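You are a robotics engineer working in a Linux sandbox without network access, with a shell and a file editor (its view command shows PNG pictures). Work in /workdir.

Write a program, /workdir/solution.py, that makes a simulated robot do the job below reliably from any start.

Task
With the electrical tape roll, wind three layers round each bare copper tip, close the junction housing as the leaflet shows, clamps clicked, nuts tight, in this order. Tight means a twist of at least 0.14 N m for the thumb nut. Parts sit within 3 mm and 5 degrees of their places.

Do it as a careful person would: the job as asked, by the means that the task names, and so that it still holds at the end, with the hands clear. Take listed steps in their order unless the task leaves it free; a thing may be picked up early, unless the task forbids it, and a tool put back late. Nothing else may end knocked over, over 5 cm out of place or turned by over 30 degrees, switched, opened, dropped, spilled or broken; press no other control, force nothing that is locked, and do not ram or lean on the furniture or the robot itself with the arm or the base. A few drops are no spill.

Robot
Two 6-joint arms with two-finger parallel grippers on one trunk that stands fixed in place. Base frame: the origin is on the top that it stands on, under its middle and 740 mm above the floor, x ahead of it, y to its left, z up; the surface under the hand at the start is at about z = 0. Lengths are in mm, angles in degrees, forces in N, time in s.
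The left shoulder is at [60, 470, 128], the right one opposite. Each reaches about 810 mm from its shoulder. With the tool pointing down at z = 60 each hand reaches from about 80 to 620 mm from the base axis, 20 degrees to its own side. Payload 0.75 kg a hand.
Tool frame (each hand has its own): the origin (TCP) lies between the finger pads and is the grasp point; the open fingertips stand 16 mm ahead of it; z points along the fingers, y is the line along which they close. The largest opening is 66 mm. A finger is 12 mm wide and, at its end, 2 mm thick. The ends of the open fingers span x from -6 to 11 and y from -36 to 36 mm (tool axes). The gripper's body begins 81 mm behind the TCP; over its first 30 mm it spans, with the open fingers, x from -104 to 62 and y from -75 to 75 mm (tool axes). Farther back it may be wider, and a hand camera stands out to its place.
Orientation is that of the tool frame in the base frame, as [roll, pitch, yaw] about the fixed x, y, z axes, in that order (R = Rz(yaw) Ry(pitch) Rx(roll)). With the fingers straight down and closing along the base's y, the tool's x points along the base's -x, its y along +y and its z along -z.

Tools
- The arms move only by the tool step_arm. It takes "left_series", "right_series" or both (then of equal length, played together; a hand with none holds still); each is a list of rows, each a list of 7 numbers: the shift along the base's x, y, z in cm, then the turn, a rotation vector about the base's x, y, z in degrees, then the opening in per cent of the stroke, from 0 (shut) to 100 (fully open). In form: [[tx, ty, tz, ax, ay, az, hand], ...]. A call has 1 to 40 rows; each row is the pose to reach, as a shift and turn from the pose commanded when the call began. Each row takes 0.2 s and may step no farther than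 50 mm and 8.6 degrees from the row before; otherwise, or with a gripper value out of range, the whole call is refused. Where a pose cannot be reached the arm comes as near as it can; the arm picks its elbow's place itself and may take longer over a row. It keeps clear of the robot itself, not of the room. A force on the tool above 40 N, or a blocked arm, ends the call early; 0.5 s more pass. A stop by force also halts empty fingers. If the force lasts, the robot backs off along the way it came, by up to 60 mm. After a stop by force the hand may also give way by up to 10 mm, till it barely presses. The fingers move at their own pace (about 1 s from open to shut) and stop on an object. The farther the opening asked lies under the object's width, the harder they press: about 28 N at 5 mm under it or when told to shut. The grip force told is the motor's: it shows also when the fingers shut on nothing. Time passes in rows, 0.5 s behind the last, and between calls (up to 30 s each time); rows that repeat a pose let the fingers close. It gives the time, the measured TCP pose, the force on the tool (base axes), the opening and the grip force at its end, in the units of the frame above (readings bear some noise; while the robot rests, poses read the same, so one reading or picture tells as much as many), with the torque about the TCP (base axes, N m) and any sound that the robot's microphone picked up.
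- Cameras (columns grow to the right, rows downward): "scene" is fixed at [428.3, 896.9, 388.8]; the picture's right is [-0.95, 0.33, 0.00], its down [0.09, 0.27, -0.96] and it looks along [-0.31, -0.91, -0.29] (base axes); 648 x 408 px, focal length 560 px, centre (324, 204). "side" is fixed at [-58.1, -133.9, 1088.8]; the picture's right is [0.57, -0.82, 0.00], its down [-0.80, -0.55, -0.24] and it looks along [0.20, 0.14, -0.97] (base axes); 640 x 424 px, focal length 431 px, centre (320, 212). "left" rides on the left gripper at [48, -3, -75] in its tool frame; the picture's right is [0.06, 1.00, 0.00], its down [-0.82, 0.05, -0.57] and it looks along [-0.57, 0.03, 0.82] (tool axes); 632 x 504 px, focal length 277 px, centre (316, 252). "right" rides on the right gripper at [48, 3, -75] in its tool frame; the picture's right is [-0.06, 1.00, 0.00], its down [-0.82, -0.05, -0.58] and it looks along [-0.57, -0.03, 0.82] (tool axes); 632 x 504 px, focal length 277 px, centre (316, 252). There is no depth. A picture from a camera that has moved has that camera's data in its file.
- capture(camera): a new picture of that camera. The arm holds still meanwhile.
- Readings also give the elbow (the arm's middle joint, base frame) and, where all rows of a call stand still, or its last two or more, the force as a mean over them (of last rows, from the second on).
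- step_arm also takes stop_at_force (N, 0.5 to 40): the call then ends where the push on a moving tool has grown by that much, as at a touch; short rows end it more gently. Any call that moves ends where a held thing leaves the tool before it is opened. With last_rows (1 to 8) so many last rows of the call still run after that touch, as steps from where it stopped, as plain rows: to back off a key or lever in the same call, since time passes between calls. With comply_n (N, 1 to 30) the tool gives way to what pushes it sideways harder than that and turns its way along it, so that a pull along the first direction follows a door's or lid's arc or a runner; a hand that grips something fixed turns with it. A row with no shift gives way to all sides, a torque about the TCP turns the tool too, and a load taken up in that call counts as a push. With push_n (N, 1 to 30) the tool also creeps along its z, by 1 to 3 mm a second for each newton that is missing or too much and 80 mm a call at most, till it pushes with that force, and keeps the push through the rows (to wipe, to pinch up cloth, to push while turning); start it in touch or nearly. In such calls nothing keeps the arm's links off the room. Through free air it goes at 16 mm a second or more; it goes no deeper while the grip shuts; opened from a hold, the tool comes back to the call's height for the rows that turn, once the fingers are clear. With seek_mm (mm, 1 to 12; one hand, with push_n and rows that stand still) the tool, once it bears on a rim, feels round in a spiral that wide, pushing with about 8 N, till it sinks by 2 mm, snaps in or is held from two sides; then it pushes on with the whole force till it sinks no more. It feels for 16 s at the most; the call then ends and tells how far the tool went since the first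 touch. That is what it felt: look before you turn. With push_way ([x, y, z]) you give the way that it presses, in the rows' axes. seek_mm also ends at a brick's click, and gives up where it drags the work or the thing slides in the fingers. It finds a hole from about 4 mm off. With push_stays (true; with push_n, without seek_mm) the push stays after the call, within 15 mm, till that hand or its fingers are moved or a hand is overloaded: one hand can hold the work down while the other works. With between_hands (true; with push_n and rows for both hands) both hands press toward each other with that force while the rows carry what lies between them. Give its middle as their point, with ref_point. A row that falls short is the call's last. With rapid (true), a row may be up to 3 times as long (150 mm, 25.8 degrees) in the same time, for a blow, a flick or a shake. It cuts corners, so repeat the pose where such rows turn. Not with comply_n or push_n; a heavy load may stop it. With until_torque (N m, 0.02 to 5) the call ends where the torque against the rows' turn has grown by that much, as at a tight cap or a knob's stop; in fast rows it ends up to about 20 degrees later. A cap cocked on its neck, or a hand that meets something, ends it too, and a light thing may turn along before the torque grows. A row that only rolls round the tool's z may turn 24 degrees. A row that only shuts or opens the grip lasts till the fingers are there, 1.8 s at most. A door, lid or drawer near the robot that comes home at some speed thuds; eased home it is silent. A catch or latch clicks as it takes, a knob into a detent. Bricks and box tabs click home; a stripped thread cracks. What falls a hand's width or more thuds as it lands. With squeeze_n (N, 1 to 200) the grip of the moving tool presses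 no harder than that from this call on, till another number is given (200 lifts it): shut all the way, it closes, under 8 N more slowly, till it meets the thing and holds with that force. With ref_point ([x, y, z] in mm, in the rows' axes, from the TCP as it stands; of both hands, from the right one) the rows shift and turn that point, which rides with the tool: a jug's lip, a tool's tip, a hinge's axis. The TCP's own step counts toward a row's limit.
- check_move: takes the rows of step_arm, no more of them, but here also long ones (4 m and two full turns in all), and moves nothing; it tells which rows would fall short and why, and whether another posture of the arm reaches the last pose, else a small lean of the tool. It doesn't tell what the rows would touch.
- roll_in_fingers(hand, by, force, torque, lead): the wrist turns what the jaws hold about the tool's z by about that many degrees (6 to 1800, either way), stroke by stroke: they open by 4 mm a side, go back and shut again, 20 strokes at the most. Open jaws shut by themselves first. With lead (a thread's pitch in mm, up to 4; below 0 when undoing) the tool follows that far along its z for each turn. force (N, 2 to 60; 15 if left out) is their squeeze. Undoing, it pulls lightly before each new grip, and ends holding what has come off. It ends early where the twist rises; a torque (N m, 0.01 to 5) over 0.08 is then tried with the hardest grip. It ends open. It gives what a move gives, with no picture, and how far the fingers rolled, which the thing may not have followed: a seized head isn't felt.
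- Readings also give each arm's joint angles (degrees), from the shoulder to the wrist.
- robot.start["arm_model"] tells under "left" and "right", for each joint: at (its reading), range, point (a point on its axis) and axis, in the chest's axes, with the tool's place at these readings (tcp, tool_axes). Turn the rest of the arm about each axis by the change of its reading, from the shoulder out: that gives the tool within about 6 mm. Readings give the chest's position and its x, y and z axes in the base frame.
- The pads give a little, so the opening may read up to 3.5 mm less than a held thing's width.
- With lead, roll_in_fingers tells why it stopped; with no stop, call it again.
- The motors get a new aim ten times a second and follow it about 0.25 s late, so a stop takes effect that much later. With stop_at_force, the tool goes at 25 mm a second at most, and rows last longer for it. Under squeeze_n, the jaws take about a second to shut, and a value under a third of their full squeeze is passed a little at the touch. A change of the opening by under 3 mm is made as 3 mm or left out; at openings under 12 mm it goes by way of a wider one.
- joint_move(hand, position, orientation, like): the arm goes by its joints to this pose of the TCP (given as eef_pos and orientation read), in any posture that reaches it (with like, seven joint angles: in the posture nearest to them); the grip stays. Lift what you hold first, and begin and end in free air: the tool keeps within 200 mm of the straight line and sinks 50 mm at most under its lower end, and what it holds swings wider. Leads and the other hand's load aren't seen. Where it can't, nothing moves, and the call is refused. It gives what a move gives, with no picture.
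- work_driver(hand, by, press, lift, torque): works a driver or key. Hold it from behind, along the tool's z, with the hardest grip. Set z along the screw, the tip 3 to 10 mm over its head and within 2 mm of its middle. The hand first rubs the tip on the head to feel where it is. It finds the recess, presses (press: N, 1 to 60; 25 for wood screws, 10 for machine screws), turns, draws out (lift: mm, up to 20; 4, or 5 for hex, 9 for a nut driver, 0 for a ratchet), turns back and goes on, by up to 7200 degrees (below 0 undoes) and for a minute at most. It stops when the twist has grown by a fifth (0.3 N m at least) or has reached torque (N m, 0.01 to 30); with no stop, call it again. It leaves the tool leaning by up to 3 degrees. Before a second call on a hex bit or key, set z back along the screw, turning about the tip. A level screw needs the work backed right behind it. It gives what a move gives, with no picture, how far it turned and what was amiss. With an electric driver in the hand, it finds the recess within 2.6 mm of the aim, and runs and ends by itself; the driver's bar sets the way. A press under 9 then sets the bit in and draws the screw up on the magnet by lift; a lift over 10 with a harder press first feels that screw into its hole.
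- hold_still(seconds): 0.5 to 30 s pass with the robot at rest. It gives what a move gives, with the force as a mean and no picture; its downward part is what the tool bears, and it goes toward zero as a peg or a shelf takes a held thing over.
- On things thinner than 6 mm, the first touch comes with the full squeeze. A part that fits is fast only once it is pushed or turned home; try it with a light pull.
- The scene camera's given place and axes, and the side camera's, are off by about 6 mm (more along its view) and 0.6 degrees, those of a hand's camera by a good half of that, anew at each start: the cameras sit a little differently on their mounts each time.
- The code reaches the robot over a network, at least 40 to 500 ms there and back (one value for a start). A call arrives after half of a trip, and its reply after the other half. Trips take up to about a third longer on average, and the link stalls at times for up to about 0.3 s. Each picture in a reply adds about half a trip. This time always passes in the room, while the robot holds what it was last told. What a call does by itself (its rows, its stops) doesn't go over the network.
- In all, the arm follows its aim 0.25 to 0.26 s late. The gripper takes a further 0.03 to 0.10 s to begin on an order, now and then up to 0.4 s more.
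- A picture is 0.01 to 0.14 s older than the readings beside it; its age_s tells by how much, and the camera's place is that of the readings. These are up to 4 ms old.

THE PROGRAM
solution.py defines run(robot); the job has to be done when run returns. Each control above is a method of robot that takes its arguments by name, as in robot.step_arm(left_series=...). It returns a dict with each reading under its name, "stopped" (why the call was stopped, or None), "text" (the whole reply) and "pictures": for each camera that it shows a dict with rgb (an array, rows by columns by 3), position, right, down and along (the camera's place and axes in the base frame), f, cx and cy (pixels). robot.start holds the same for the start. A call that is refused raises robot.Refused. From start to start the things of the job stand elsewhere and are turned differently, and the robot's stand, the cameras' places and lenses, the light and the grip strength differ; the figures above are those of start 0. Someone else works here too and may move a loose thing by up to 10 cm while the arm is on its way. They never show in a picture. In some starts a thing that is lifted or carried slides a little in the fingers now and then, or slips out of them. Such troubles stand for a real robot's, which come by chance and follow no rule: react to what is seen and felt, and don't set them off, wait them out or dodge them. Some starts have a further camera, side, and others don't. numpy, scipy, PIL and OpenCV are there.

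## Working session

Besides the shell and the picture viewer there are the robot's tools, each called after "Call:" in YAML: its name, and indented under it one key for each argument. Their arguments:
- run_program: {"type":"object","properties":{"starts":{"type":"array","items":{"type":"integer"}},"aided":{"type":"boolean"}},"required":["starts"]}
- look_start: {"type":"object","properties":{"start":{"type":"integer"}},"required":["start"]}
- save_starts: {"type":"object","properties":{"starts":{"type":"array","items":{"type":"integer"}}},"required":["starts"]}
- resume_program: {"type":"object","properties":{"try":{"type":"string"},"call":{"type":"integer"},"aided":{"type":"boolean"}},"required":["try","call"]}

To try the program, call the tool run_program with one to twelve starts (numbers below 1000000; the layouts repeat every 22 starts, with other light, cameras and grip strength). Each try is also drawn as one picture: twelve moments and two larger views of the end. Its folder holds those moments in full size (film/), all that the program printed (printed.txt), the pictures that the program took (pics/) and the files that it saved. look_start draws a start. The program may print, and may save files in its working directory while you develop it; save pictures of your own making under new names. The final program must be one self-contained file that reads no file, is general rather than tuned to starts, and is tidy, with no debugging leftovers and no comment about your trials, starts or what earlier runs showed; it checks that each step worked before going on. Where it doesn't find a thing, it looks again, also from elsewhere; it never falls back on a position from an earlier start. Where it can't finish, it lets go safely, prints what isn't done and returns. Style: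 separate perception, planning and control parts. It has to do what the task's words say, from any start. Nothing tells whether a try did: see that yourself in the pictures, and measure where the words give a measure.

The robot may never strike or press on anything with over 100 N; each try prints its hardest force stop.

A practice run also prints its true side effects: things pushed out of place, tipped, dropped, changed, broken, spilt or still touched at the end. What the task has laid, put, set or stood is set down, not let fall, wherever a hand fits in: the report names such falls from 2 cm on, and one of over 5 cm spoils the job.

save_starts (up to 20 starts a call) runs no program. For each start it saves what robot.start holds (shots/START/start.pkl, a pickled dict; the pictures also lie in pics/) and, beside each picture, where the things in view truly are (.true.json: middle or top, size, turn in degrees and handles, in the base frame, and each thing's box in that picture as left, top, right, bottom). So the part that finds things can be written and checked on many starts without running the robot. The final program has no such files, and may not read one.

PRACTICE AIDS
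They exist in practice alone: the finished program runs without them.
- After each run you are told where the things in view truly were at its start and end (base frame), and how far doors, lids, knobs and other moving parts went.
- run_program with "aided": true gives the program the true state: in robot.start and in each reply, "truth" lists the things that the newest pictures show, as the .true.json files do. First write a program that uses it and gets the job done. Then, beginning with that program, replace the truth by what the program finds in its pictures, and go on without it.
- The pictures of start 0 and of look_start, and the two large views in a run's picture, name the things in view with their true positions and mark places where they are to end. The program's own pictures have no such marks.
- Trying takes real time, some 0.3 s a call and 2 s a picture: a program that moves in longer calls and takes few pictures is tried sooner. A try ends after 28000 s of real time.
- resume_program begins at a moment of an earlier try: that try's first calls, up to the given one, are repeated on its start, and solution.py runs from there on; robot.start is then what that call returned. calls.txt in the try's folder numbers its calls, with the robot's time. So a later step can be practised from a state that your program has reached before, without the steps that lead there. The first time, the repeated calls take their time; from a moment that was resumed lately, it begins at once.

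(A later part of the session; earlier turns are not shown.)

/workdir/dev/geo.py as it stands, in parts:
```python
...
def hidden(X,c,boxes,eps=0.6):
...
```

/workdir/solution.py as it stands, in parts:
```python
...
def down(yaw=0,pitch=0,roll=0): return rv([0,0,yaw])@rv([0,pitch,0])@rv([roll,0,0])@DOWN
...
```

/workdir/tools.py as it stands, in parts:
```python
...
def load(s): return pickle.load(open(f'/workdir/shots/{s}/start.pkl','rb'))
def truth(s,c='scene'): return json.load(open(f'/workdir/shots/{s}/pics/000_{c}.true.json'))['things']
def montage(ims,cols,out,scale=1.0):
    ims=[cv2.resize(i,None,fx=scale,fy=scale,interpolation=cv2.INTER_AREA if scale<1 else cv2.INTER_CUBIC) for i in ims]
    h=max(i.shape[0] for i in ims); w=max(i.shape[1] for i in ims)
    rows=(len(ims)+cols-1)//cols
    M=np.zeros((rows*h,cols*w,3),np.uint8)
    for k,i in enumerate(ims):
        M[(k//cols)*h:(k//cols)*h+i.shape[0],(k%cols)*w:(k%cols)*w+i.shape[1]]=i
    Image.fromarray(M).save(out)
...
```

```bash
mkdir -p /workdir/src; cd /workdir; cp solution.py dev/collect005.py
cat > src/00_geometry.py <<'E'
"""Tape two wire joints, bend them flat and close their junction housing.

Lengths are in mm, angles in degrees, forces in N. Poses are in the base frame unless
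said otherwise. The file has five parts: geometry, perception, planning, control, the job.
"""
import itertools
from collections import namedtuple

import cv2
import numpy as np
from scipy.ndimage import gaussian_filter1d
from scipy.spatial.transform import Rotation


class Trouble(Exception):
    """A step could not be done."""


# ======================================================================================
# Geometry: poses, and the measures of the robot and of the things
# ======================================================================================

X, Y, Z = np.eye(3)


def rot(vector):
    return Rotation.from_rotvec(np.asarray(vector, float), degrees=True).as_matrix()


def rotvec(matrix):
    return Rotation.from_matrix(matrix).as_rotvec(degrees=True)


def unit(vectors):
    return vectors / np.maximum(np.linalg.norm(vectors, axis=-1, keepdims=True), 1e-9)


def wrap(angle, period=360.0):
    return (angle + period / 2) % period - period / 2


def bearing(vector):
    return np.degrees(np.arctan2(vector[1], vector[0]))


def pointing_down(yaw=0.0, pitch=0.0):
    """Tool axes with the fingers down. At yaw 0 the hand's camera looks along +x, and a
    positive pitch turns it further down."""
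    return rot(Z * yaw) @ rot(Y * pitch) @ np.diag([-1.0, 1.0, -1.0])


class Pose:
    def __init__(self, p=(0, 0, 0), R=np.eye(3)):
        self.p = np.array(p, float)
        self.R = np.array(R, float)

    def __matmul__(self, other):
        return Pose(self(other.p), self.R @ other.R)

    def __call__(self, points):
        return np.asarray(points, float) @ self.R.T + self.p

    def inv(self):
        return Pose(-self.R.T @ self.p, self.R.T)

    def shifted(self, shift):
        return Pose(self.p + shift, self.R)

    def moved(self, twist):
        """Shifted by twist[:3] and turned about its own origin by twist[3:]."""
        return Pose(self.p + twist[:3], rot(twist[3:]) @ self.R)

    def twist_to(self, other):
        return np.r_[other.p - self.p, rotvec(other.R @ self.R.T)]

    @property
    def yaw(self):
        return bearing(self.R[:, 0])


def lying(x, y, yaw=0.0, z=0.0):
    return Pose((x, y, z), rot(Z * yaw))


class Chain:
    """Kinematics of one arm: waist, shoulder, elbow, forearm roll, wrist pitch, tool roll."""

    UPPER_ARM, FOREARM, HAND = 305.94, 300.0, 199.7
    LOW = np.array([-172.0, -88.0, 14.0, -172.0, 12.0, -171.0])
    HIGH = np.array([172.0, 79.0, 172.0, 172.0, 123.0, 171.0])

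    def __init__(self, side):
        self.shoulder = np.array([60.0, 470.0 * side, 128.0])

    def joints(self, pose):
        a, b = self.UPPER_ARM, self.FOREARM
        wrist = pose.p - self.HAND * pose.R[:, 2] - self.shoulder
        elbow = np.arccos(np.clip((wrist @ wrist - a * a - b * b) / (2 * a * b), -1, 1))
        lean = (np.arctan2(np.hypot(*wrist[:2]), wrist[2])
                - np.arctan2(b * np.sin(elbow), a + b * np.cos(elbow)))
        waist, lean, elbow = bearing(wrist), np.degrees(lean), np.degrees(elbow)
        m = (rot(Z * waist) @ rot(Y * (lean + elbow))).T @ pose.R
        return np.r_[waist, lean, elbow, bearing(m[:, 2]),
                     np.degrees(np.arccos(np.clip(m[2, 2], -1, 1))),
                     bearing((-m[2, 0], m[2, 1]))]

    def links(self, q):
        """The tool's pose, and each joint's axis and a point on it."""
        waist = rot(Z * q[0])
        upper, fore = waist @ rot(Y * q[1]), waist @ rot(Y * (q[1] + q[2]))
        rolled = fore @ rot(Z * q[3])
        tool = rolled @ rot(Y * q[4]) @ rot(Z * q[5])
        elbow = self.shoulder + self.UPPER_ARM * upper[:, 2]
        wrist = elbow + self.FOREARM * fore[:, 2]
        axes = np.array([Z, waist[:, 1], waist[:, 1], fore[:, 2], rolled[:, 1], tool[:, 2]])
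        points = np.array([self.shoulder, self.shoulder, elbow, wrist, wrist, wrist])
        return Pose(wrist + self.HAND * tool[:, 2], tool), axes, points

    def pose(self, q):
        return self.links(q)[0]

    def jacobian(self, q):
        """The tool's twist for one degree of each joint."""
        tool, axes, points = self.links(q)
        return np.vstack([np.radians(np.cross(axes, tool.p - points)).T, axes.T])

    def gravity(self, q):
        """The torque of the arm's weight on each joint, in N m."""
        tool, axes, points = self.links(q)
        masses = [((points[1] + points[2]) / 2, 0.8, 1), ((points[2] + points[3]) / 2, 0.75, 2),
                  (points[3] + 80 * tool.R[:, 2], 0.9, 5)]
        return np.array([sum(axes[i] @ np.cross(at - points[i], -9.81e-3 * kg * Z)
                             for at, kg, last in masses if i <= last) for i in range(6)])

    def margin(self, pose):
        """How many degrees the joints stay within their limits; negative if out of reach."""
        q = self.joints(pose)
        return min((q - self.LOW).min(), (self.HIGH - q).min())


# The housing's frame lies on the table under its middle, with y along the lead.
BOARD = np.array([60.0, 160.0, 11.9])          # half width, half length, height
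BOX = np.array([40.0, 75.0, 47.6])
BOX_INSIDE = np.array([36.4, 71.45])
STUD_Y, STUD_TOP = 64.0, 58.5
PIN_X, PIN_Y, PIN_TOP = 12.0, 112.5, 22.8
JOINT_PIVOT = np.array([-14.0, 45.0, 24.0])    # the other one lies opposite
JOINT_LENGTH, COPPER_LENGTH = 78.0, 12.5

ROLL_RADIUS, ROLL_HEIGHT = 24.5, 17.0
FINGERTIP = 16.2                               # ahead of the TCP
E
cat > src/10_perception.py <<'E'


# ======================================================================================
# Perception
# ======================================================================================

def sample(image, pixels):
    pixels = np.asarray(pixels, np.float32)
    return cv2.remap(image, pixels[..., 0], pixels[..., 1], cv2.INTER_LINEAR,
                     borderMode=cv2.BORDER_REPLICATE)


def soft_step(value, at, width):
    return 0.5 + 0.5 * np.tanh((value - at) / width)


class View:
    """A picture, with the pose of the tool that carried the camera and the camera's mount."""

    def __init__(self, picture, tool, mount, gap):
        self.rgb = np.asarray(picture["rgb"])
        self.f = picture["f"]
        self.centre = np.array([picture["cx"], picture["cy"]]) - 0.5
        self.size = np.array(self.rgb.shape[1::-1])
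        self.tool, self.mount, self.gap = tool, mount, gap
        self.colour = cv2.GaussianBlur(self.rgb.astype(np.float32), (0, 0), 0.6)
        self.grey = self.colour.mean(2)
        logs = np.log(self.colour + 8)
        self.redness = logs[..., 0] - logs[..., 1]
        self.yellowness = (logs[..., 0] + logs[..., 1]) / 2 - logs[..., 2]
        self.hidden = np.zeros(self.grey.shape, np.float32)

    @property
    def camera(self):
        return self.tool @ self.mount

    def pixels(self, in_camera):
        return self.f * in_camera[..., :2] / np.maximum(in_camera[..., 2:], 1e-3) + self.centre

    def project(self, points):
        return self.pixels(self.camera.inv()(points))

    def on_plane(self, pixels, z):
        rays = (np.asarray(pixels, float) - self.centre) / self.f
        rays = np.concatenate([rays, np.ones_like(rays[..., :1])], -1) @ self.camera.R.T
        return self.camera.p + rays * (z - self.camera.p[2]) / np.minimum(rays[..., 2:], -1e-3)

    def shows(self, pixels, border=3):
        inside = ((pixels > border) & (pixels < self.size - 1 - border)).all(-1)
        flat = np.clip(pixels, -10, 2000).reshape(-1, pixels.shape[-2], 2)
        return inside & (sample(self.hidden, flat).reshape(inside.shape) < 0.1)

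    def hide(self, corners_in_camera, grow=3):
        """Leave the picture of a convex body out of all searches."""
        hull = cv2.convexHull(np.clip(self.pixels(corners_in_camera), -4000, 4000).astype(np.int32))
        cv2.fillConvexPoly(self.hidden, hull, 1.0)
        cv2.polylines(self.hidden, [hull], True, 1.0, 2 * grow + 1)

    def hide_fingers(self):
        for part, side in itertools.product(FINGER_PARTS, (1, -1)):
            self.hide(self.mount.inv()((part + Y * self.gap / 2) * (1, side, 1)))


# ---- Fitting the edges of a known shape to a picture

Edges = namedtuple("Edges", "points tangents outward")
Fit = namedtuple("Fit", "x information support count")


def line(a, b, outward, count):
    a, b = np.asarray(a, float), np.asarray(b, float)
    steps = (np.arange(count)[:, None] + 0.5) / count
    return Edges(a + steps * (b - a), np.tile(unit(b - a), (count, 1)),
                 np.tile(np.asarray(outward, float), (count, 1)))


def polygon(corners, z, spacing):
    """The edges of a level polygon whose corners run anticlockwise."""
    corners = np.c_[np.asarray(corners, float), np.full(len(corners), z)]
    return joined(line(a, b, unit(np.cross(b - a, Z)), max(2, int(np.linalg.norm(b - a) / spacing)))
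                  for a, b in zip(corners, np.roll(corners, -1, 0)))


def rectangle(x, y, z, spacing):
    return polygon([(x, y), (-x, y), (-x, -y), (x, -y)], z, spacing)


def circle(centre, radius, count):
    angles = np.linspace(0, 2 * np.pi, count, endpoint=False)
    outward = np.c_[np.cos(angles), np.sin(angles), np.zeros(count)]
    return Edges(np.asarray(centre, float) + radius * outward, np.cross(Z, outward), outward)


def joined(parts):
    return Edges(*map(np.concatenate, zip(*parts)))


def subset(edges, keep):
    return Edges(*(part[keep] for part in edges))


def facing(edges, eye):
    return ((eye - edges.points) * edges.outward).sum(1) > 0


def unblocked(edges, eye, boxes):
    """The edges that none of the boxes (low corner, high corner) hides from the eye."""
    rays = eye - edges.points
    rays = np.where(np.abs(rays) < 1e-9, 1e-9, rays)
    clear = np.ones(len(rays), bool)
    for low, high in boxes:
        a = (np.asarray(low) + 0.15 - edges.points) / rays
        b = (np.asarray(high) - 0.15 - edges.points) / rays
        clear &= np.maximum(a, b).min(1) <= np.maximum(np.minimum(a, b).max(1), 0)
    return subset(edges, clear)


def match_edges(view, pose, edges, reach, inside):
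    """Search across each edge for its picture: for a fall of the image `inside` on the way
    out if that is given, else for any change of colour."""
    at = pose(edges.points)
    pixels = view.pixels(at)
    along = unit(view.pixels(pose(edges.points + 0.1 * edges.tangents)) - pixels)
    across = along[:, ::-1] * (-1, 1)
    out = view.pixels(pose(edges.points + 0.1 * edges.outward)) - pixels
    across *= np.where((across * out).sum(1) < 0, -1, 1)[:, None]
    steps = np.arange(-reach - 0.5, reach + 0.51, 0.5)
    strips = np.clip(pixels[:, None] + steps[:, None] * across[:, None], -10, 2000)
    profile = sum(sample(view.colour if inside is None else inside,
                         strips + k * along[:, None]) for k in (-1, 0, 1)) / 3
    slope = gaussian_filter1d(profile, max(1.2, reach / 10), axis=1, order=1)
    score = np.linalg.norm(slope, axis=2) / 1.5 if inside is None else -slope / 0.02
    score = score * view.shows(strips)
    best = score[:, 1:-1].argmax(1) + 1
    left, peak, right = (score[np.arange(len(best)), best + k] for k in (-1, 0, 1))
    offset = steps[best] + 0.25 * (left - right) / np.minimum(left - 2 * peak + right, -1e-6)
    seen = (at[:, 2] > 15) & view.shows(pixels[None])[0]
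    found = seen & (peak > 1) & (peak >= left) & (peak >= right)
    return seen, found, pixels + offset[:, None] * across, across


def fit_shape(view, place, spread, stages, x=None):
    """Fit the parameters x of a shape's pose in the camera, place(x), with the prior
    covariance `spread` about zero. A stage is (edges for an eye, reach in pixels, inside)."""
    prior = np.linalg.inv(spread)
    x = np.zeros(len(prior)) if x is None else np.array(x, float)
    failed = Fit(x, np.zeros_like(prior), 0.0, 0)
    for shape, reach, inside in stages:
        edges = shape(place(x).inv().p)
        if len(edges.points) < 8:
            return failed
        seen, found, pixels, across = match_edges(view, place(x), edges, reach, inside)
        if found.sum() < 8:
            return failed
        points, pixels, across = edges.points[found], pixels[found], across[found]

        def misses(at):
            return ((view.pixels(place(at)(points)) - pixels) * across).sum(1)

        noise = max(0.45, reach / 6)
        for scale in (3, 2, 1, 1):
            miss = misses(x)
            slope = np.array([(misses(x + step) - miss) / 0.01 for step in 0.01 * np.eye(len(x))])
            weight = 1 / (noise ** 2 + (miss / scale) ** 2)
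            information = slope * weight @ slope.T / 4
            x = x - np.linalg.solve(information + prior, slope * weight @ miss / 4 + prior @ x)
    close = int((np.abs(misses(x)) < 0.8).sum())
    return Fit(x, information, close / seen.sum(), close)


def spread_of(*sigmas):
    return np.diag(np.square(np.array(sigmas, float)))


# ---- The hand's camera against the fingers

# Outline of a finger in the tool frame, with y counted outward from its pad:
# two points, the direction out of the finger, and the number of samples.
FINGER_LINES = [((8.93, 2.29, 16.23), (18.95, 23.04, -32.66), (0, 1, 0.4), 24),
                ((-1.76, 0.21, 13.4), (-23.91, 6.42, -47.21), (-0.3, -1, 0), 24),
                ((8.41, -0.04, 16.27), (0.67, -0.11, 16.15), (0, -1, 0.2), 10),
                ((9.56, 7.84, -55.03), (-2.98, 7.34, -55.27), (0, 1, 0), 12)]
FINGER_PARTS = [np.array([(-1, 0, 16.2), (9, 0, 16.2), (-1, 2.3, 16.2), (9, 2.3, 16.2),
                          (-24, 6.4, -47), (19, 6.4, -47), (19, 23, -33), (19, 30, -47),
                          (-24, 30, -47)]),
                np.array(list(itertools.product((-24, 19), (6.4, 30), (-47, -60))))]


def finger_edges(gap, lines):
    one = joined(line(*each) for each in lines)
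    one = one._replace(points=one.points + Y * gap / 2)
    return joined([one, Edges(*(part * (1, -1, 1) for part in one))])


def fit_mount(views):
    """The camera's pose in the tool frame, from the open fingers' outline in several views."""
    view = views[0]
    darkness = -0.5 * np.log(np.median([each.grey for each in views], axis=0) + 10)
    flanks = finger_edges(view.gap, FINGER_LINES[:2])
    outline = finger_edges(view.gap, FINGER_LINES)
    brightness = np.exp(-2 * darkness) / -100
    stages = ([(lambda eye: flanks, reach, darkness) for reach in (30, 20, 10)]
              + [(lambda eye: outline, 8, darkness)]
              + [(lambda eye: outline, reach, brightness) for reach in (4, 3, 2)])
    fit = fit_shape(view, lambda x: view.mount.moved(x).inv(),
                    spread_of(3, 3, 3, 0.35, 0.35, 0.35), stages)
    return view.mount.moved(fit.x), fit


# ---- The housing

BOARD_TOP = rectangle(*BOARD, 4)
BOARD_FOOT = rectangle(*BOARD[:2], 0, 4)
HOUSING_EDGES = joined([BOARD_TOP, BOARD_FOOT, rectangle(*BOX[:2], BOARD[2], 3)])
RIM_EDGES = joined([rectangle(*BOX, 3), rectangle(*BOX_INSIDE, BOX[2], 3)])
HOUSING_BODIES = [(BOARD * (-1, -1, 0), BOARD)] + [
    (np.minimum(a, b), np.maximum(a, b)) for s in (1, -1) for a, b in (
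        ((s * BOX_INSIDE[0], -BOX[1], 0), BOX * (s, 1, 1)),
        ((-BOX[0], s * BOX_INSIDE[1], 0), BOX * (1, s, 1)))]


def wood(view):
    return soft_step(view.redness, 0.16, 0.08)


def board_outline(eye):
    return unblocked(joined([subset(BOARD_TOP, ~facing(BOARD_TOP, eye)),
                             subset(BOARD_FOOT, facing(BOARD_FOOT, eye))]), eye, HOUSING_BODIES)


def fit_tool_to_housing(view, housing, spread, covered=False):
    """The twist from the view's tool pose to the one from which the housing looks so."""
    edges = HOUSING_EDGES if covered else joined([HOUSING_EDGES, RIM_EDGES])
    sigmas = np.sqrt(np.diag(spread))
    reach = 3 * view.f * np.hypot(np.radians(sigmas[3:].max()),
                                  sigmas[:3].max() / view.camera.p[2])
    stages = [(board_outline, r, wood(view)) for r in (45, 30, 15, 8) if r < 1.6 * reach]
    stages += [(lambda eye: unblocked(edges, eye, HOUSING_BODIES), r, None) for r in (5, 3, 2)]
    return fit_shape(view, lambda x: (view.tool.moved(x) @ view.mount).inv() @ housing,
                     spread, stages)


def top_view(view, image, z, grid):
    """An image of the view as seen from above on the level z, and where it is known."""
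    in_camera = view.camera.inv()(np.dstack([*grid, np.full(grid[0].shape, z)]))
    pixels = np.clip(view.pixels(in_camera), -10, 2000)
    return sample(image, pixels), view.shows(pixels) & (in_camera[..., 2] > 20)


def find_housing(view):
    """The rough pose of the wooden board with the box on it, and how well it matches."""
    cell = 4.0
    xs, ys = np.arange(-250, 750, cell), np.arange(-800, 800, cell)
    woody, known = top_view(view, wood(view), BOARD[2], np.meshgrid(xs, ys))
    evidence = ((2 * woody - 1) * known).astype(np.float32)
    offsets = np.dstack(np.meshgrid(*[np.arange(-50, 51) * cell] * 2))
    best = (-np.inf, None)
    for yaw in range(-90, 90, 4):
        local = np.abs(offsets @ rot(Z * yaw)[:2, :2])
        board = (local < BOARD[:2]).all(2)
        bare = board & ~(local < BOX[:2] + 8).all(2)
        around = (local < BOARD[:2] + 20).all(2) & ~board
        score = cv2.filter2D(evidence, -1, (bare / bare.sum() - around / around.sum()) / 2,
                             borderType=cv2.BORDER_CONSTANT)
        row, column = np.unravel_index(score.argmax(), score.shape)
        if score.max() > best[0]:
            best = (score.max(), lying(xs[column], ys[row], yaw))
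    return best


class ArmErrors:
    """Learns how far the tool truly lies from its reading, as a Gaussian process over the
    joint angles, from views of the housing."""

    LOCAL = np.array([0.6, 0.6, 0.5, 0.15, 0.15, 0.15])
    NOISE = np.array([0.2, 0.2, 0.2, 0.05, 0.05, 0.05])

    def __init__(self, chain):
        self.chain = chain
        self.postures, self.features, self.twists, self.noises = [], [], [], []

    def features_at(self, q):
        tool, jacobian = self.chain.pose(q), self.chain.jacobian(q)
        base = np.eye(6)
        base[:3, 3:] = np.radians(np.cross(np.eye(3), tool.p - self.chain.shoulder)).T
        return np.hstack([2 * jacobian, base * (10, 10, 3, 1, 1, 2.5),
                          np.kron(np.eye(2), tool.R) * (1.5, 1.5, 1.5, 0.7, 0.7, 0.7),
                          jacobian * self.chain.gravity(q) * (0, 0.3, 0.5, 2, 2, 2),
                          0.7 * jacobian * np.sin(np.radians(q)),
                          0.7 * jacobian * np.cos(np.radians(q))])

    def covariance_with(self, q, features):
        near = np.exp(-0.5 * np.square((np.array(self.postures) - q) / 18).sum(1))
        return (features @ np.vstack(self.features).T
                + np.kron(near, np.diag(self.LOCAL ** 2)))

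    def add(self, q, twist, information):
        self.postures.append(q)
        self.features.append(self.features_at(q))
        self.twists.append(twist)
        self.noises.append(np.linalg.inv(information + 1e-4 * np.eye(6)) + np.diag(self.NOISE ** 2))
        joint = np.vstack([self.covariance_with(*each)
                           for each in zip(self.postures, self.features)])
        for i, noise in enumerate(self.noises):
            joint[6 * i:6 * i + 6, 6 * i:6 * i + 6] += noise
        self.inverse = np.linalg.inv(joint)
        self.weights = self.inverse @ np.concatenate(self.twists)

    def twist(self, q):
        if not self.postures:
            return np.zeros(6)
        return self.covariance_with(q, self.features_at(q)) @ self.weights

    def spread(self, q):
        features = self.features_at(q)
        spread = features @ features.T + np.diag(self.LOCAL ** 2 + self.NOISE ** 2)
        if self.postures:
            shared = self.covariance_with(q, features)
            spread -= shared @ self.inverse @ shared.T
        return spread

    def true_pose(self, q):
        return self.chain.pose(q).moved(self.twist(q))

    def joints_for(self, pose):
        """The joint readings at which the tool truly has this pose."""
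        q = self.chain.joints(pose)
        for _ in range(3):
            q = self.chain.joints(pose.moved(-self.twist(q)))
        return q
E
cat > dev/lib.py <<'E'
import sys,glob,types; sys.path.insert(0,'/workdir')
from tools import *
import numpy as np
np.set_printoptions(suppress=True,linewidth=170,precision=2)
for f in sorted(glob.glob('/workdir/src/[0-8]*.py')): exec(compile(open(f).read(),f,'exec'))
def rpose(rd,h): return Pose(rd[h+'_eef_pos'],Rotation.from_euler('xyz',rd[h+'_orientation'],degrees=True).as_matrix())
def campose(p):
    u,_,v=np.linalg.svd(np.column_stack([p['right'],p['down'],p['along']]));return Pose(p['position'],u@v)
def draw(view,pose,edges,z=1,col=(0,255,255),im=None,box=None):
    im=cv2.resize(view.rgb,None,fx=z,fy=z,interpolation=cv2.INTER_CUBIC) if im is None else im
    at=pose(edges.points if hasattr(edges,'points') else edges)
    for u in view.pixels(at)[at[:,2]>5]:
        if np.abs(u).max()<3000: cv2.circle(im,(int(((u[0]+.5)*z-.5)*16),int(((u[1]+.5)*z-.5)*16)),12,col,-1,cv2.LINE_AA,4)
    return im
E
cat > /tmp/a.py <<'E'
exec(open('/workdir/dev/lib.py').read())
LN,Yo,nom=pickle.load(open('dev/fing.pkl','rb'))
ims=[];O=[]
for s in range(22):
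    st=load(s)
    for k,h in enumerate(('left','right')):
        p=st['pictures'][h];tool=rpose(st,h);v=View(p,tool,tool.inv()@campose(p),st[h+'_finger_gap'])
        m,f=fit_mount([v]);old=Pose(nom[h][0],nom[h][1]).moved(Yo[2*s+k]);d=old.twist_to(m);O.append(f.x)
        v.mount=m;v.hide_fingers()
        sc,H=find_housing(v)
        tr=[t for t in truth(s) if t['name']=='junction housing'][0]['centre']
        ft=fit_tool_to_housing(v,H,ArmErrors(Chain(1-2*k)).spread(Chain(1-2*k).joints(tool)))
        print(s,h[0],f.x,'%.2f'%f.support,'|d| %.1f'%np.abs(d[:3]).max(),'| %.2f'%sc,H.p[:2]-tr[:2],round(H.yaw),'%.2f'%ft.support,ft.count)
        if s in(1,7): 
            im=draw(v,m.inv(),finger_edges(v.gap,FINGER_LINES));im[v.hidden>0,2]+=50
            ims.append(draw(v,(tool.moved(ft.x)@m).inv()@H,joined([HOUSING_EDGES,RIM_EDGES]),im=im))
print(np.std(O,0))
montage(ims,2,'pics/m1.png')
E
time python /tmp/a.py
```

```text
0 l [ 4.69  0.08 -4.31 -0.21 -0.12 -0.04] 0.87 |d| 0.1 | 0.21 [262. 584.] 18 0.09 44
0 r [ 3.58 -2.64 -3.94  0.16  0.01  0.44] 0.91 |d| 0.1 | 0.33 [ -2. -16.] -2 0.98 259
1 l [ 3.72  2.32  0.06 -0.73  0.02 -0.01] 0.82 |d| 0.5 | 0.25 [ 14. -12.] 2 0.81 241
1 r [-2.7   1.75  1.57  0.23  0.32  0.23] 0.90 |d| 0.1 | 0.25 [314. 136.] -10 0.26 37
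2 l [ 1.19  2.37 -1.09 -0.12 -0.26 -0.29] 0.91 |d| 0.1 | 0.22 [334. -64.] 18 0.25 43
2 r [ 1.91  1.7  -2.85  0.26 -0.14  0.49] 0.90 |d| 0.2 | 0.22 [334.  88.] -14 0.33 51
3 l [-0.26 -1.78 -2.56  0.08  0.02 -0.  ] 0.88 |d| 0.1 | 0.20 [334. 804.] -2 0.22 97
3 r [ 2.39  2.47 -3.69 -0.    0.15 -0.16] 0.91 |d| 0.1 | 0.22 [ 374. -568.] 62 0.00 0
4 l [-2.75  0.13  0.43 -0.13 -0.04 -0.17] 0.89 |d| 0.1 | 0.24 [278.  18.] 10 0.22 48
4 r [ 3.24 -2.91 -3.56  0.18 -0.01  0.18] 0.92 |d| 0.0 | 0.37 [10. 10.] -2 0.95 297
5 l [-0.95 -0.11 -2.2  -0.25  0.   -0.17] 0.89 |d| 0.1 | 0.18 [410. 368.] 62 0.00 0
5 r [ 1.57 -1.6   2.01  0.03 -0.07  0.06] 0.90 |d| 0.1 | 0.22 [302.  64.] -10 0.30 57
6 l [ 3.77 -1.93 -0.26 -0.13 -0.38  0.01] 0.91 |d| 9.2 | 0.27 [ 302. -104.] 18 0.18 41
6 r [ 0.17 -3.45 -1.5   0.14 -0.19  0.04] 0.90 |d| 0.1 | 0.25 [22. -4.] -2 0.81 306
7 l [ 0.95 -3.73 -8.44  0.15  0.03 -0.15] 0.89 |d| 0.2 | 0.23 [298. -40.] 14 0.27 38
7 r [ 6.16  0.58 -7.2  -0.04 -0.06  0.27] 0.93 |d| 0.1 | 0.21 [306. 120.] -6 0.31 92
8 l [-3.81 -0.67  5.41 -0.21 -0.22  0.14] 0.97 |d| 0.1 | 0.26 [358. 720.] -90 0.23 98
8 r [ 2.31  2.52 -2.04  0.03 -0.13  0.32] 0.81 |d| 0.6 | 0.23 [ 14. -32.] 2 0.65 152
9 l [-0.62 -1.17 -1.52 -0.03 -0.01 -0.19] 0.86 |d| 0.1 | 0.20 [302. 680.] 2 0.10 38
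9 r [-1.59  1.76 -2.    0.01 -0.19 -0.19] 0.83 |d| 0.1 | 0.18 [  74. -420.] -2 0.00 0
10 l [-1.18 -1.07 -0.6  -0.13  0.45 -0.35] 0.81 |d| 0.6 | 0.23 [ 310. -104.] 14 0.13 49
10 r [-4.68 -1.48  3.19  0.17 -0.2   0.12] 0.95 |d| 0.2 | 0.23 [286.  80.] -14 0.45 75
11 l [-2.94 -2.06 -2.84 -0.21  0.09 -0.01] 0.90 |d| 0.1 | 0.23 [290. -40.] 10 0.16 61
11 r [-0.18 -0.6   2.23  0.4   0.01  0.29] 0.91 |d| 0.1 | 0.22 [ 350. -420.] 62 0.00 0
12 l [ 1.71 -2.73 -3.11 -0.25  0.11 -0.01] 0.91 |d| 0.1 | 0.24 [314.  24.] 14 0.16 60
12 r [-3.44  0.53  3.42 -0.06  0.03  0.15] 0.84 |d| 0.4 | 0.28 [10.  0.] -2 0.84 293
13 l [ 0.63 -0.45  2.7  -0.23  0.03  0.26] 0.91 |d| 0.1 | 0.17 [326. 776.] -2 0.18 45
13 r [ 1.6   3.35 -2.69  0.35 -0.12 -0.22] 0.86 |d| 0.1 | 0.18 [ 398. -696.] 58 0.00 0
14 l [ 2.61  0.97 -2.45 -0.12 -0.02  0.01] 0.83 |d| 0.4 | 0.17 [ 62. 468.] 2 0.00 0
14 r [-5.3  -0.72  5.48  0.09 -0.03  0.16] 0.97 |d| 0.0 | 0.20 [ 382. -684.] 62 0.00 0
15 l [-1.37 -1.16  3.48 -0.59 -0.24  0.43] 0.86 |d| 0.2 | 0.18 [ 70. 456.] 2 0.00 0
15 r [-1.62 -2.54  1.22 -0.25 -0.06  0.36] 0.89 |d| 0.1 | 0.21 [ 374. -312.] -86 0.22 136
16 l [ 0.94  0.45 -4.12  0.1  -0.28 -0.31] 0.91 |d| 0.1 | 0.38 [18.  8.] 2 0.93 284
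16 r [ 3.86  1.4  -3.44 -0.15  0.29  0.4 ] 0.91 |d| 0.1 | 0.22 [18. 20.] -2 0.90 216
17 l [ 0.12 -1.53 -0.75 -0.24  0.07 -0.2 ] 0.91 |d| 10.8 | 0.29 [-18.  12.] -2 0.84 223
17 r [ 1.08 -1.32 -0.99 -0.04  0.17  0.5 ] 0.91 |d| 0.0 | 0.26 [302.  64.] -2 0.43 167
18 l [ 1.77  1.41 -2.74  0.1   0.15 -0.29] 0.91 |d| 0.1 | 0.24 [302. 428.] -18 0.17 25
18 r [-0.5  -0.26  2.9   0.28 -0.12  0.04] 0.91 |d| 0.1 | 0.20 [ 18. -48.] -2 0.81 135
19 l [-0.58 -1.43 -2.04 -0.02 -0.05 -0.05] 0.91 |d| 0.1 | 0.19 [314. 380.] -14 0.31 22
19 r [-2.71 -3.01  0.98 -0.02 -0.48  0.2 ] 0.91 |d| 0.1 | 0.21 [ 358. -360.] 62 0.29 109
20 l [-1.63 -2.16 -1.24  0.12 -0.17 -0.12] 0.87 |d| 0.1 | 0.24 [414. 708.] -90 0.23 132
20 r [ 1.21  2.11 -0.84  0.41  0.16  0.07] 0.91 |d| 0.1 | 0.24 [  6. -12.] 2 0.78 145
21 l [ 2.82 -1.27  2.3  -0.58  0.15 -0.06] 0.91 |d| 8.9 | 0.40 [14.  4.] 2 0.80 230
21 r [ 0.7  -1.49 -1.59 -0.13 -0.26  0.26] 0.86 |d| 10.3 | 0.23 [ 366. -532.] 62 0.00 0
[2.56 1.82 2.97 0.24 0.18 0.23]
real	0m15.328s
user	0m14.141s
sys	0m0.439s
```

View /workdir/pics/m1.png

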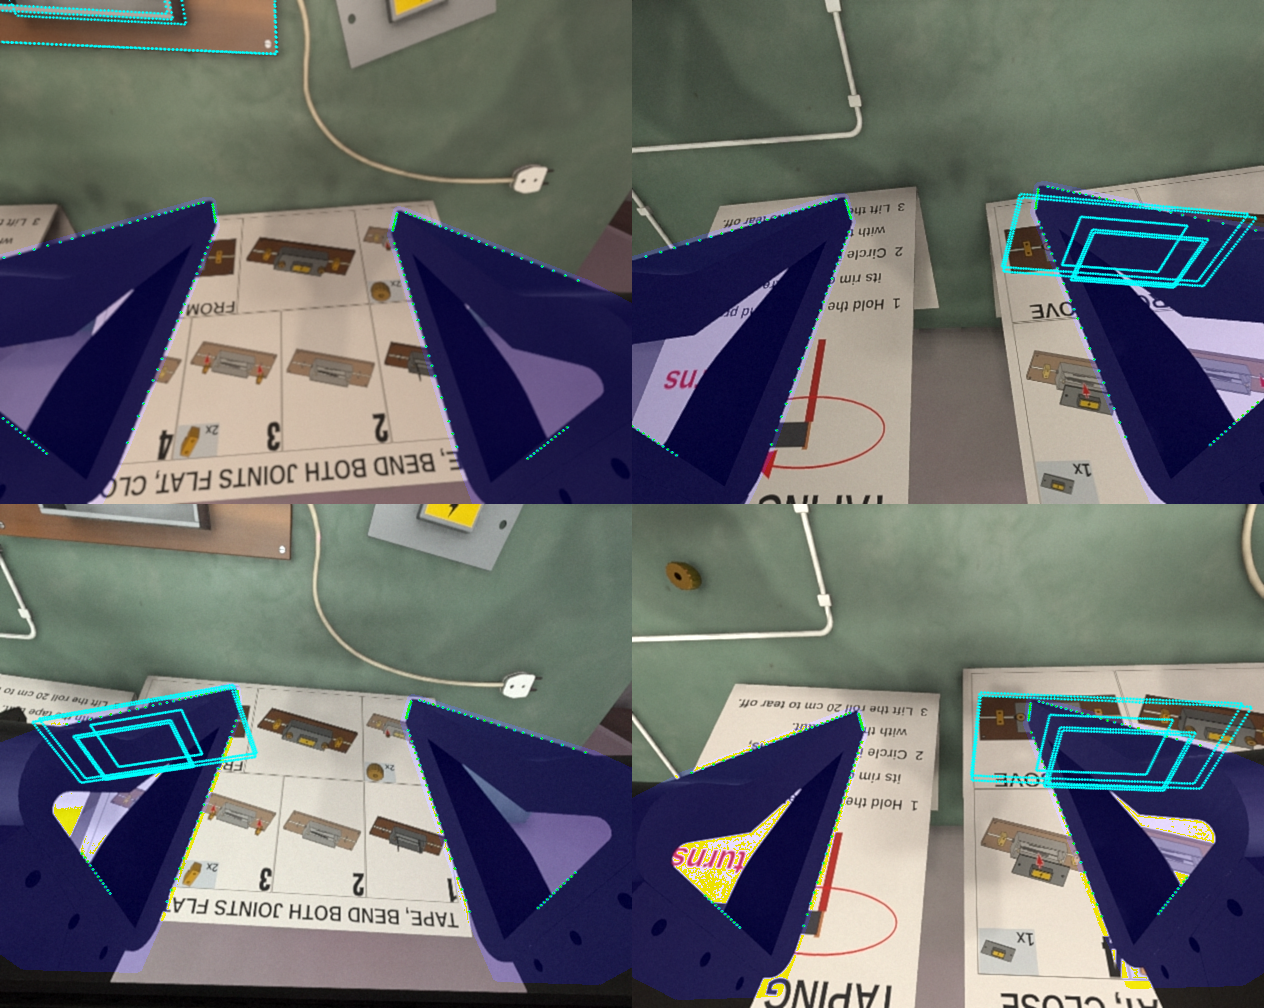

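```bash
cd /workdir
cat > src/30_control.py <<'E'


# ======================================================================================
# Control
# ======================================================================================

class Friction:
    """Learns by how much each joint's aim has to lead it before the joint moves: the middle
    and the half width of its dead band."""

    SAG = np.array([0.0, -0.7, -0.55, 0.0, 0.0, 0.0])

    def __init__(self):
        self.state = np.c_[self.SAG, [0.34, 0.55, 0.55, 0.25, 0.18, 0.32]]
        self.spread = np.tile(spread_of(0.5, 0.1), (6, 1, 1))

    def reset(self):
        self.state[:, 0] = self.SAG
        self.spread[:, 0, 0] += 0.1

    def lead(self, ways):
        return self.state[:, 0] + ways * self.state[:, 1]

    def learn(self, lead, ways, moved):
        travel = np.abs(moved).max()
        self.spread[:, 0, 0] += (0.03 + 0.01 * min(travel, 40)) ** 2
        for i, way in enumerate(ways):
            middle, band = self.state[i]
            edge, noise = lead[i], 0.05 + 0.02 * min(travel, 12)
            if way == 0:
                if abs(moved[i]) < 0.1:
                    continue
                way = np.sign(moved[i])
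            elif way * moved[i] < 0.03:
                edge = way * max(way * edge + 0.08, way * middle + band)
            row = np.array([1.0, way])
            gain = self.spread[i] @ row / (row @ self.spread[i] @ row + noise ** 2)
            self.state[i] += gain * (edge - row @ self.state[i])
            self.spread[i] -= np.outer(gain, row @ self.spread[i])
        self.state[:, 1] = np.clip(self.state[:, 1], 0.08, 1.0)


class Arm:
    """One arm with its gripper and camera, moved in true poses."""

    ROW_TIME, ROW_SHIFT, ROW_TURN, CALL_ROWS = 0.2, 48.0, 8.3, 40
    STROKE = 66.1

    def __init__(self, robot, name, side):
        self.robot, self.name, self.side = robot, name, side
        self.chain = Chain(side)
        self.errors = ArmErrors(self.chain)
        self.friction = Friction()
        self.take_readings(robot.start)
        self.aim = self.chain.pose(self.q + Friction.SAG)
        self.opening = self.STROKE
        picture = robot.start["pictures"][name]
        axes = np.column_stack([picture["right"], picture["down"], picture["along"]])
        self.mount = self.reading.inv() @ Pose(picture["position"],
                                               Rotation.from_matrix(axes).as_matrix())

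    def take_readings(self, reply):
        self.reply = reply
        turn = Rotation.from_euler("xyz", reply[self.name + "_orientation"], degrees=True)
        self.reading = Pose(reply[self.name + "_eef_pos"], turn.as_matrix())
        self.q = self.chain.joints(self.reading)
        self.force = np.array(reply[self.name + "_ft_force"])
        self.moment = np.array(reply[self.name + "_moment"])
        self.gap = reply[self.name + "_finger_gap"]

    @property
    def pose(self):
        return self.errors.true_pose(self.q)

    def look(self):
        picture = self.robot.capture(camera=self.name)["pictures"][self.name]
        view = View(picture, self.pose, self.mount, self.gap)
        view.hide_fingers()
        return view

    def rebase(self):
        self.aim = self.reading
        self.friction.reset()

    def send(self, aims, **options):
        """Play these aims, one a row; returns why that ended early, or None."""
        rows, last = [], self.aim
        for aim in aims:
            step = last.twist_to(aim)
            parts = int(max(np.linalg.norm(step[:3]) / self.ROW_SHIFT,
                            np.linalg.norm(step[3:]) / self.ROW_TURN)) + 1
            rows += [last.moved(step * (k + 1) / parts) for k in range(parts)]
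            last = aim
        percent = float(np.clip(100 * self.opening / self.STROKE, 0, 100))
        for first in range(0, len(rows), self.CALL_ROWS):
            batch = rows[first:first + self.CALL_ROWS]
            series = [[*(self.aim.twist_to(row) * (0.1, 0.1, 0.1, 1, 1, 1)).tolist(), percent]
                      for row in batch]
            self.take_readings(self.robot.step_arm(**{self.name + "_series": series}, **options))
            self.aim = batch[-1]
            if "commanded pose is now" in self.reply["text"]:
                self.rebase()
            if self.reply["stopped"]:
                return self.reply["stopped"]
        return None

    def follow(self, poses, touching=False, **options):
        """Pass through these true poses, one a row, leading each joint by its friction."""
        start = anchor = self.q
        ways, aims = np.zeros(6), []
        for pose in poses:
            q = self.errors.joints_for(pose)
            going = np.abs(q - anchor) > 0.03
            ways = np.where(going, np.sign(q - anchor), ways)
            anchor = np.where(going, q, anchor)
            aims.append(self.chain.pose(q + self.friction.lead(ways)))
        stopped = self.send(aims + aims[-1:], **options)
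        if not (stopped or touching):
            moved = self.q - start
            if len(poses) > 4:
                moved = np.where(ways * moved < 0.03, ways * 0.03 + 0 * moved, moved)
            self.friction.learn(self.chain.joints(self.aim) - self.q, ways, moved)
        return stopped

    def path(self, target, speed, start=None):
        """Poses along the straight line to the target, easing in and out. The tool turns the
        way its joints allow."""
        start = start or self.pose
        q0, q1 = self.chain.joints(start), self.chain.joints(target)
        length = max(np.linalg.norm(target.p - start.p), 4 * np.abs(q1 - q0).max())
        count = int(np.ceil(1.5 * length / (speed * self.ROW_TIME)))
        shares = 0.5 - 0.5 * np.cos(np.pi * np.arange(1, count + 1) / max(count, 1))
        turning = np.linalg.norm(start.twist_to(target)[3:]) > 20 or np.abs(q1 - q0).max() > 120
        return [Pose(start.p + s * (target.p - start.p),
                     self.chain.pose(q0 + s * (q1 - q0)).R if turning
                     else start.moved(s * start.twist_to(target)).R) for s in shares] or [target]

    def miss(self, target):
        twist = self.pose.twist_to(target)
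        return max(np.linalg.norm(twist[:3]), 2 * np.linalg.norm(twist[3:]))

    def go(self, target, speed=150.0, within=None, **options):
        """Move to a true pose; with `within`, correct until the tool is that near."""
        if self.chain.margin(target) < 0:
            raise Trouble(f"the {self.name} arm does not reach {target.p.round()}")
        stopped = self.follow(self.path(target, speed), **options)
        for _ in range(6 if within else 0):
            if stopped or self.miss(target) < within:
                break
            stopped = self.follow(self.path(target, 20.0), **options)
        return stopped

    def grip(self, opening, **options):
        """Set the fingers' gap, with the joints at rest in the middle of their dead bands."""
        rest = self.chain.pose(self.q + self.friction.lead(0))
        rows = 2 + int(abs(opening - self.gap) / 12)
        self.opening = opening
        return self.send([rest] * rows, **options)

    def sight_housing(self, view, housing, covered=False):
        """Correct the arm's error model, and the view's pose, by the housing in the view."""
        fit = fit_tool_to_housing(view, housing, 4 * self.errors.spread(self.q), covered)
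        if fit.support < 0.6 or fit.count < 100:
            return False
        self.errors.add(self.q, self.reading.twist_to(view.tool.moved(fit.x)), fit.information)
        view.tool = self.pose
        return True
E
cat > dev/head.py <<'E'


# ---- development harness
import pickle, time
np.set_printoptions(suppress=True, linewidth=170, precision=1)
LOG=[]
_look=Arm.look
def look(self,tag=''):
    v=_look(self); LOG.append((self.name,tag,v,self.q.copy())); return v
Arm.look=look
def dump():
    pickle.dump([dict(hand=n,tag=t,rgb=v.rgb,f=v.f,cx=v.centre[0]+.5,cy=v.centre[1]+.5,tool=(v.tool.p,v.tool.R),mount=(v.mount.p,v.mount.R),gap=v.gap,q=q) for n,t,v,q in LOG],open('log.pkl','wb'))
def things(r):
    t=r['truth']; return t if isinstance(t,list) else t['things']
def thing(r,name): return [t for t in things(r) if t['name']==name]
def say(a,tag):
    extra=[l for l in a.reply['text'].split('\n') if any(w in l.lower() for w in('sound','click','microphone','stopped','short'))]
    print(tag,a.pose.p,'F',a.force,'gap',a.gap,a.reply['stopped'] or '',' '.join(extra)[:200])
def quick_calibrate(arm,H):
    s=arm.side;views=[]
    for k,(x,y,z,yaw,pitch) in enumerate([(230,90,230,0,5),(200,130,180,-60,15),(230,60,170,40,10),(150,110,190,-100,5),(170,50,170,-20,-12)]):
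        arm.go(Pose((x,H.p[1]+s*y,z),pointing_down(s*yaw,pitch)));views.append((arm.look('cal'),arm.q,arm.reading))
    arm.mount,f=fit_mount([v[0] for v in views]);print(arm.name,'mount',f.x,round(f.support,2))
    keep=arm.q,arm.reading
    for v,q,rd in views:
        arm.q,arm.reading=q,rd;v.mount=arm.mount;v.tool=arm.pose;v.hidden[:]=0;v.hide_fingers();t=v.tool
        ok=arm.sight_housing(v,H);print('  ',ok,t.twist_to(v.tool),end='')
    arm.q,arm.reading=keep;print()
def run(robot):
    try: experiment(robot)
    finally: dump()
E
cat > dev/x1.py <<'E'
def experiment(robot):
    L,R=Arm(robot,'left',1),Arm(robot,'right',-1)
    H=lying(*thing(robot.start,'junction housing')[0]['centre'][:2])
    roll=np.array(thing(robot.start,'electrical tape roll')[0]['centre'],float)
    L.go(Pose((200,350,250),pointing_down()))
    quick_calibrate(R,H)
    Rg=pointing_down(0)
    R.go(Pose(roll+[30,0,120],Rg));R.look('roll')
    R.go(Pose([*roll[:2],60],Rg),within=1);R.look('roll');say(R,'above')
    R.go(Pose([*roll[:2],19.5],Rg),speed=40,within=.7);say(R,'at')
    R.grip(0);say(R,'grip');R.look('held')
    R.go(Pose([*roll[:2],150],Rg),speed=80);say(R,'up');R.look('held')
    tip=H(JOINT_PIVOT*(-1,-1,1)+Z*72)
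    zt=tip[2]+11
    R.go(Pose([tip[0]+45,tip[1],150],Rg));R.sight_housing(R.look('over'),H)
    R.go(Pose([tip[0]+36,tip[1],zt],Rg),speed=40,within=.7);v=R.look('beside');print(R.sight_housing(v,H));say(R,'beside')
    for d in(30,27,25,23,21):
        R.go(Pose([tip[0]+d,tip[1],zt],Rg),speed=10,touching=d<28);say(R,d);print(R.reply['text'][-300:] if d==21 else '',end='')
    v=R.look('press');print(thing(robot.capture(camera='scene'),'blue twisted joint'))
    R.go(Pose([tip[0]+36,tip[1],zt],Rg),speed=10,touching=True);say(R,'back');R.look('back')
    n=24
    for t in range(7):
        ps=[]
        for k in range(1,n//2+1):
            a=(t*n/2+k)/n;r=36+3*a
            ps.append(Pose([tip[0]+r*np.cos(-2*np.pi*a),tip[1]+r*np.sin(-2*np.pi*a),zt],Rg))
        R.follow(ps,touching=True);say(R,'turn%.1f'%a);R.look('turn')
    robot.capture(camera='scene')
    p=R.pose
    for z in(30,80,210):
        R.go(p.shifted(Z*z),speed=80,touching=True);say(R,'lift');robot.capture(camera='scene')
    R.go(Pose([tip[0]-20,tip[1]-60,130],pointing_down(90)));R.look('after')
    print(thing(robot.capture(camera='right'),'blue twisted joint'))
E
cat > build.sh <<'E'
#!/bin/bash
cd /workdir
if [ -z "$1" ]; then cat src/*.py > solution.py; else cat src/[0-8]*.py dev/head.py "$@" > solution.py; fi
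python -m py_compile solution.py
E
chmod +x build.sh; ./build.sh dev/x1.py
cat >> dev/lib.py <<'E'
def views(run):
    o=[]
    for d in pickle.load(open(glob.glob(f'/workdir/runs/{run}*/log.pkl')[0],'rb')):
        v=View(d,Pose(*d['tool']),Pose(*d['mount']),d['gap']);v.hide_fingers();v.tag=d['tag'];v.hand=d['hand'];v.q=d['q'];o.append(v)
    return o
E
```

```text
(no output)
```

Call:
run_program:
  starts: [0]
  aided: true

```text
start 0: the program ran to its end; ended at 108 s after 67 calls; force stops 1, the hardest at 42 N; side effects: none; picture: runs/006_start0/film.png
truly, at the start (base frame, mm): electrical tape roll middle [120.0, -220.0, 9.0], turned 107.0 degrees; junction housing middle [180.0, 0.0, 29.0], turned -90.0 degrees; junction cover middle [213.0, 310.0, 10.0], turned -105.0 degrees; lead clamp middle [79.0, 167.0, 8.0], turned 93.0 degrees; thumb nut middle [306.0, 19.0, 8.0], turned -46.0 degrees; lead clamp middle [93.0, 289.0, 8.0], turned 99.0 degrees; thumb nut middle [56.0, -273.0, 8.0], turned -149.0 degrees; blue twisted joint middle [194.0, -45.0, 62.0], turned to 0.0 degrees (shut 0.0, open 90.0); red twisted joint middle [166.0, 45.0, 62.0], turned to 0.0 degrees (shut 0.0, open 90.0); leaflet middle [497.0, 123.0, 133.0], turned -90.0 degrees; jointed plug lead middle [310.0, 281.0, 5.0]; taping card middle [526.0, -235.0, 133.0], turned -88.0 degrees; dead lead plug middle [361.0, 490.0, 8.0], turned -175.0 degrees
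truly, at the end (base frame, mm): electrical tape roll middle [171.0, -101.0, 120.0], turned -163.0 degrees; junction housing middle [180.0, 0.0, 29.0], turned -90.0 degrees; junction cover middle [213.0, 310.0, 10.0], turned -105.0 degrees; lead clamp middle [79.0, 167.0, 8.0], turned 93.0 degrees; thumb nut middle [306.0, 19.0, 8.0], turned -46.0 degrees; lead clamp middle [93.0, 289.0, 8.0], turned 99.0 degrees; thumb nut middle [56.0, -273.0, 8.0], turned -149.0 degrees; blue twisted joint middle [194.0, -44.0, 62.0], turned to 1.6 degrees (shut 0.0, open 90.0); red twisted joint middle [166.0, 45.0, 62.0], turned to 0.0 degrees (shut 0.0, open 90.0); jointed plug lead middle [310.0, 281.0, 5.0]; dead lead plug middle [361.0, 490.0, 8.0], turned -175.0 degrees; taping card middle [526.0, -235.0, 133.0], turned -88.0 degrees; leaflet middle [497.0, 123.0, 133.0], turned -90.0 degrees
truly, parts that move: blue twisted joint turns from 0 (shut) to 90 (open) degrees: 0 at the start, 0 to 1.6 on the way, 1.6 at the end; red twisted joint turns from 0 (shut) to 90 (open) degrees: 0 at the start, 0 to 0 on the way, 0 at the end
right mount [0. 0. 0. 0. 0. 0.] 0.0
   True [-8.   6.6  3.2  1.2 -2.3  0.3]   True [ 3.8 -1.1  0.5 -0.3  0.2 -0.2]   True [-0.3 -0.7 -1.3  0.4  0.2 -0.3]   True [ 0.6  1.3 -0.2  0.2 -0.2  0.2]   True [-3.1 -0.8 -0.5 -0.2  0.3  0.3]
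above [ 120.2 -220.    59.6] F [-1.6 -2.9 -0.4] gap 66.1  
at [ 120.5 -220.8   23.3] F [-0.4 -1.9  5.5] gap 65.1 stopped in row 3 (right hand): the force on the tool passed its limit at 42 N (the readings are from after the stop); the commanded pose is now the measured one stopped in row 3 (right hand): the force on the tool passed its limit at 42 N (the readings are from after the stop); the commanded pose is now the measured one
grip [ 120.9 -220.6   23.9] F [ 0.8 -0.7  0. ] gap 47.6  
up [ 120.5 -217.1  154.8] F [-1.8 -0.4 -4.1] gap 47.6  
True
beside [229.2 -45.2 106.9] F [ 1.6  5.7 -0.3] gap 47.6  
30 [223.8 -44.5 107.7] F [ 2.8  6.1 -0.9] gap 47.6  
27 [221.6 -45.4 107.9] F [ 4.9  7.9 -0.8] gap 47.6  
25 [218.7 -44.3 107.9] F [ 0.2 -1.4  0.5] gap 47.6  
23 [218.2 -44.5 107.8] F [4.6 8.7 0.6] gap 47.6  
21 [218.4 -45.2 107.5] F [ 6.2  7.  -1.1] gap 47.6  
.7
right_joint angles: [67.9, 22.2, 0.0, 82.7, 1.2, 77.2, 68.8]
right_elbow: [123.0, -314.0, 383.1]
right joints allow a turn about the tool's z of: [100.0, -240.0]
chest position: [0.1, -0.1, 128.0]
chest axes: [[1.0, 0.0, 0.0], [0.0, 1.0, 0.0], [0.0, 0.0, 1.0]]
stops so far: 1, the hardest at 42 N[{'name': 'blue twisted joint', 'centre': [194.0, -45.0, 62.0], 'moves': 'turns', 'axis': [-1.0, 0.0, 0.0], 'pivot': [194.0, -45.0, 24.0], 'now': -0.0, 'shut_open': [0.0, 90.0]}]
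back [225.9 -44.8 108. ] F [-4.5 -6.3 -1.5] gap 47.6  
turn0.5 [158.9 -45.9 109.3] F [-0.1 -5.9 -0.1] gap 47.6  
turn1.0 [228.5 -43.6 107.5] F [1.9 6.9 0.7] gap 47.6  
turn1.5 [155.9 -46.1 108.4] F [-0.4 -5.6 -1.1] gap 47.6  
turn2.0 [230.5 -43.4 107.1] F [1.2 7.9 0.3] gap 47.6  
turn2.5 [154.2 -46.2 109.6] F [ 0.  -7.2  0.1] gap 47.6  
turn3.0 [233.7 -42.8 107.1] F [0.7 8.2 1.7] gap 47.6  
turn3.5 [151.9 -46.5 109.3] F [ 0.  -6.1 -0.6] gap 47.6  
lift [156.2 -48.4 139.8] F [ 1.2  1.3 -3.8] gap 47.6  
lift [155.2 -47.9 188.2] F [ 1.3 -0.3 -6.4] gap 47.6  
lift [151.9 -45.2 321.6] F [-1.7 -9.3 -6. ] gap 47.6  
[{'name': 'blue twisted joint', 'centre': [194.0, -44.0, 62.0], 'moves': 'turns', 'axis': [-1.0, 0.0, 0.0], 'pivot': [194.0, -45.0, 24.0], 'now': 1.6, 'shut_open': [0.0, 90.0]}]
```

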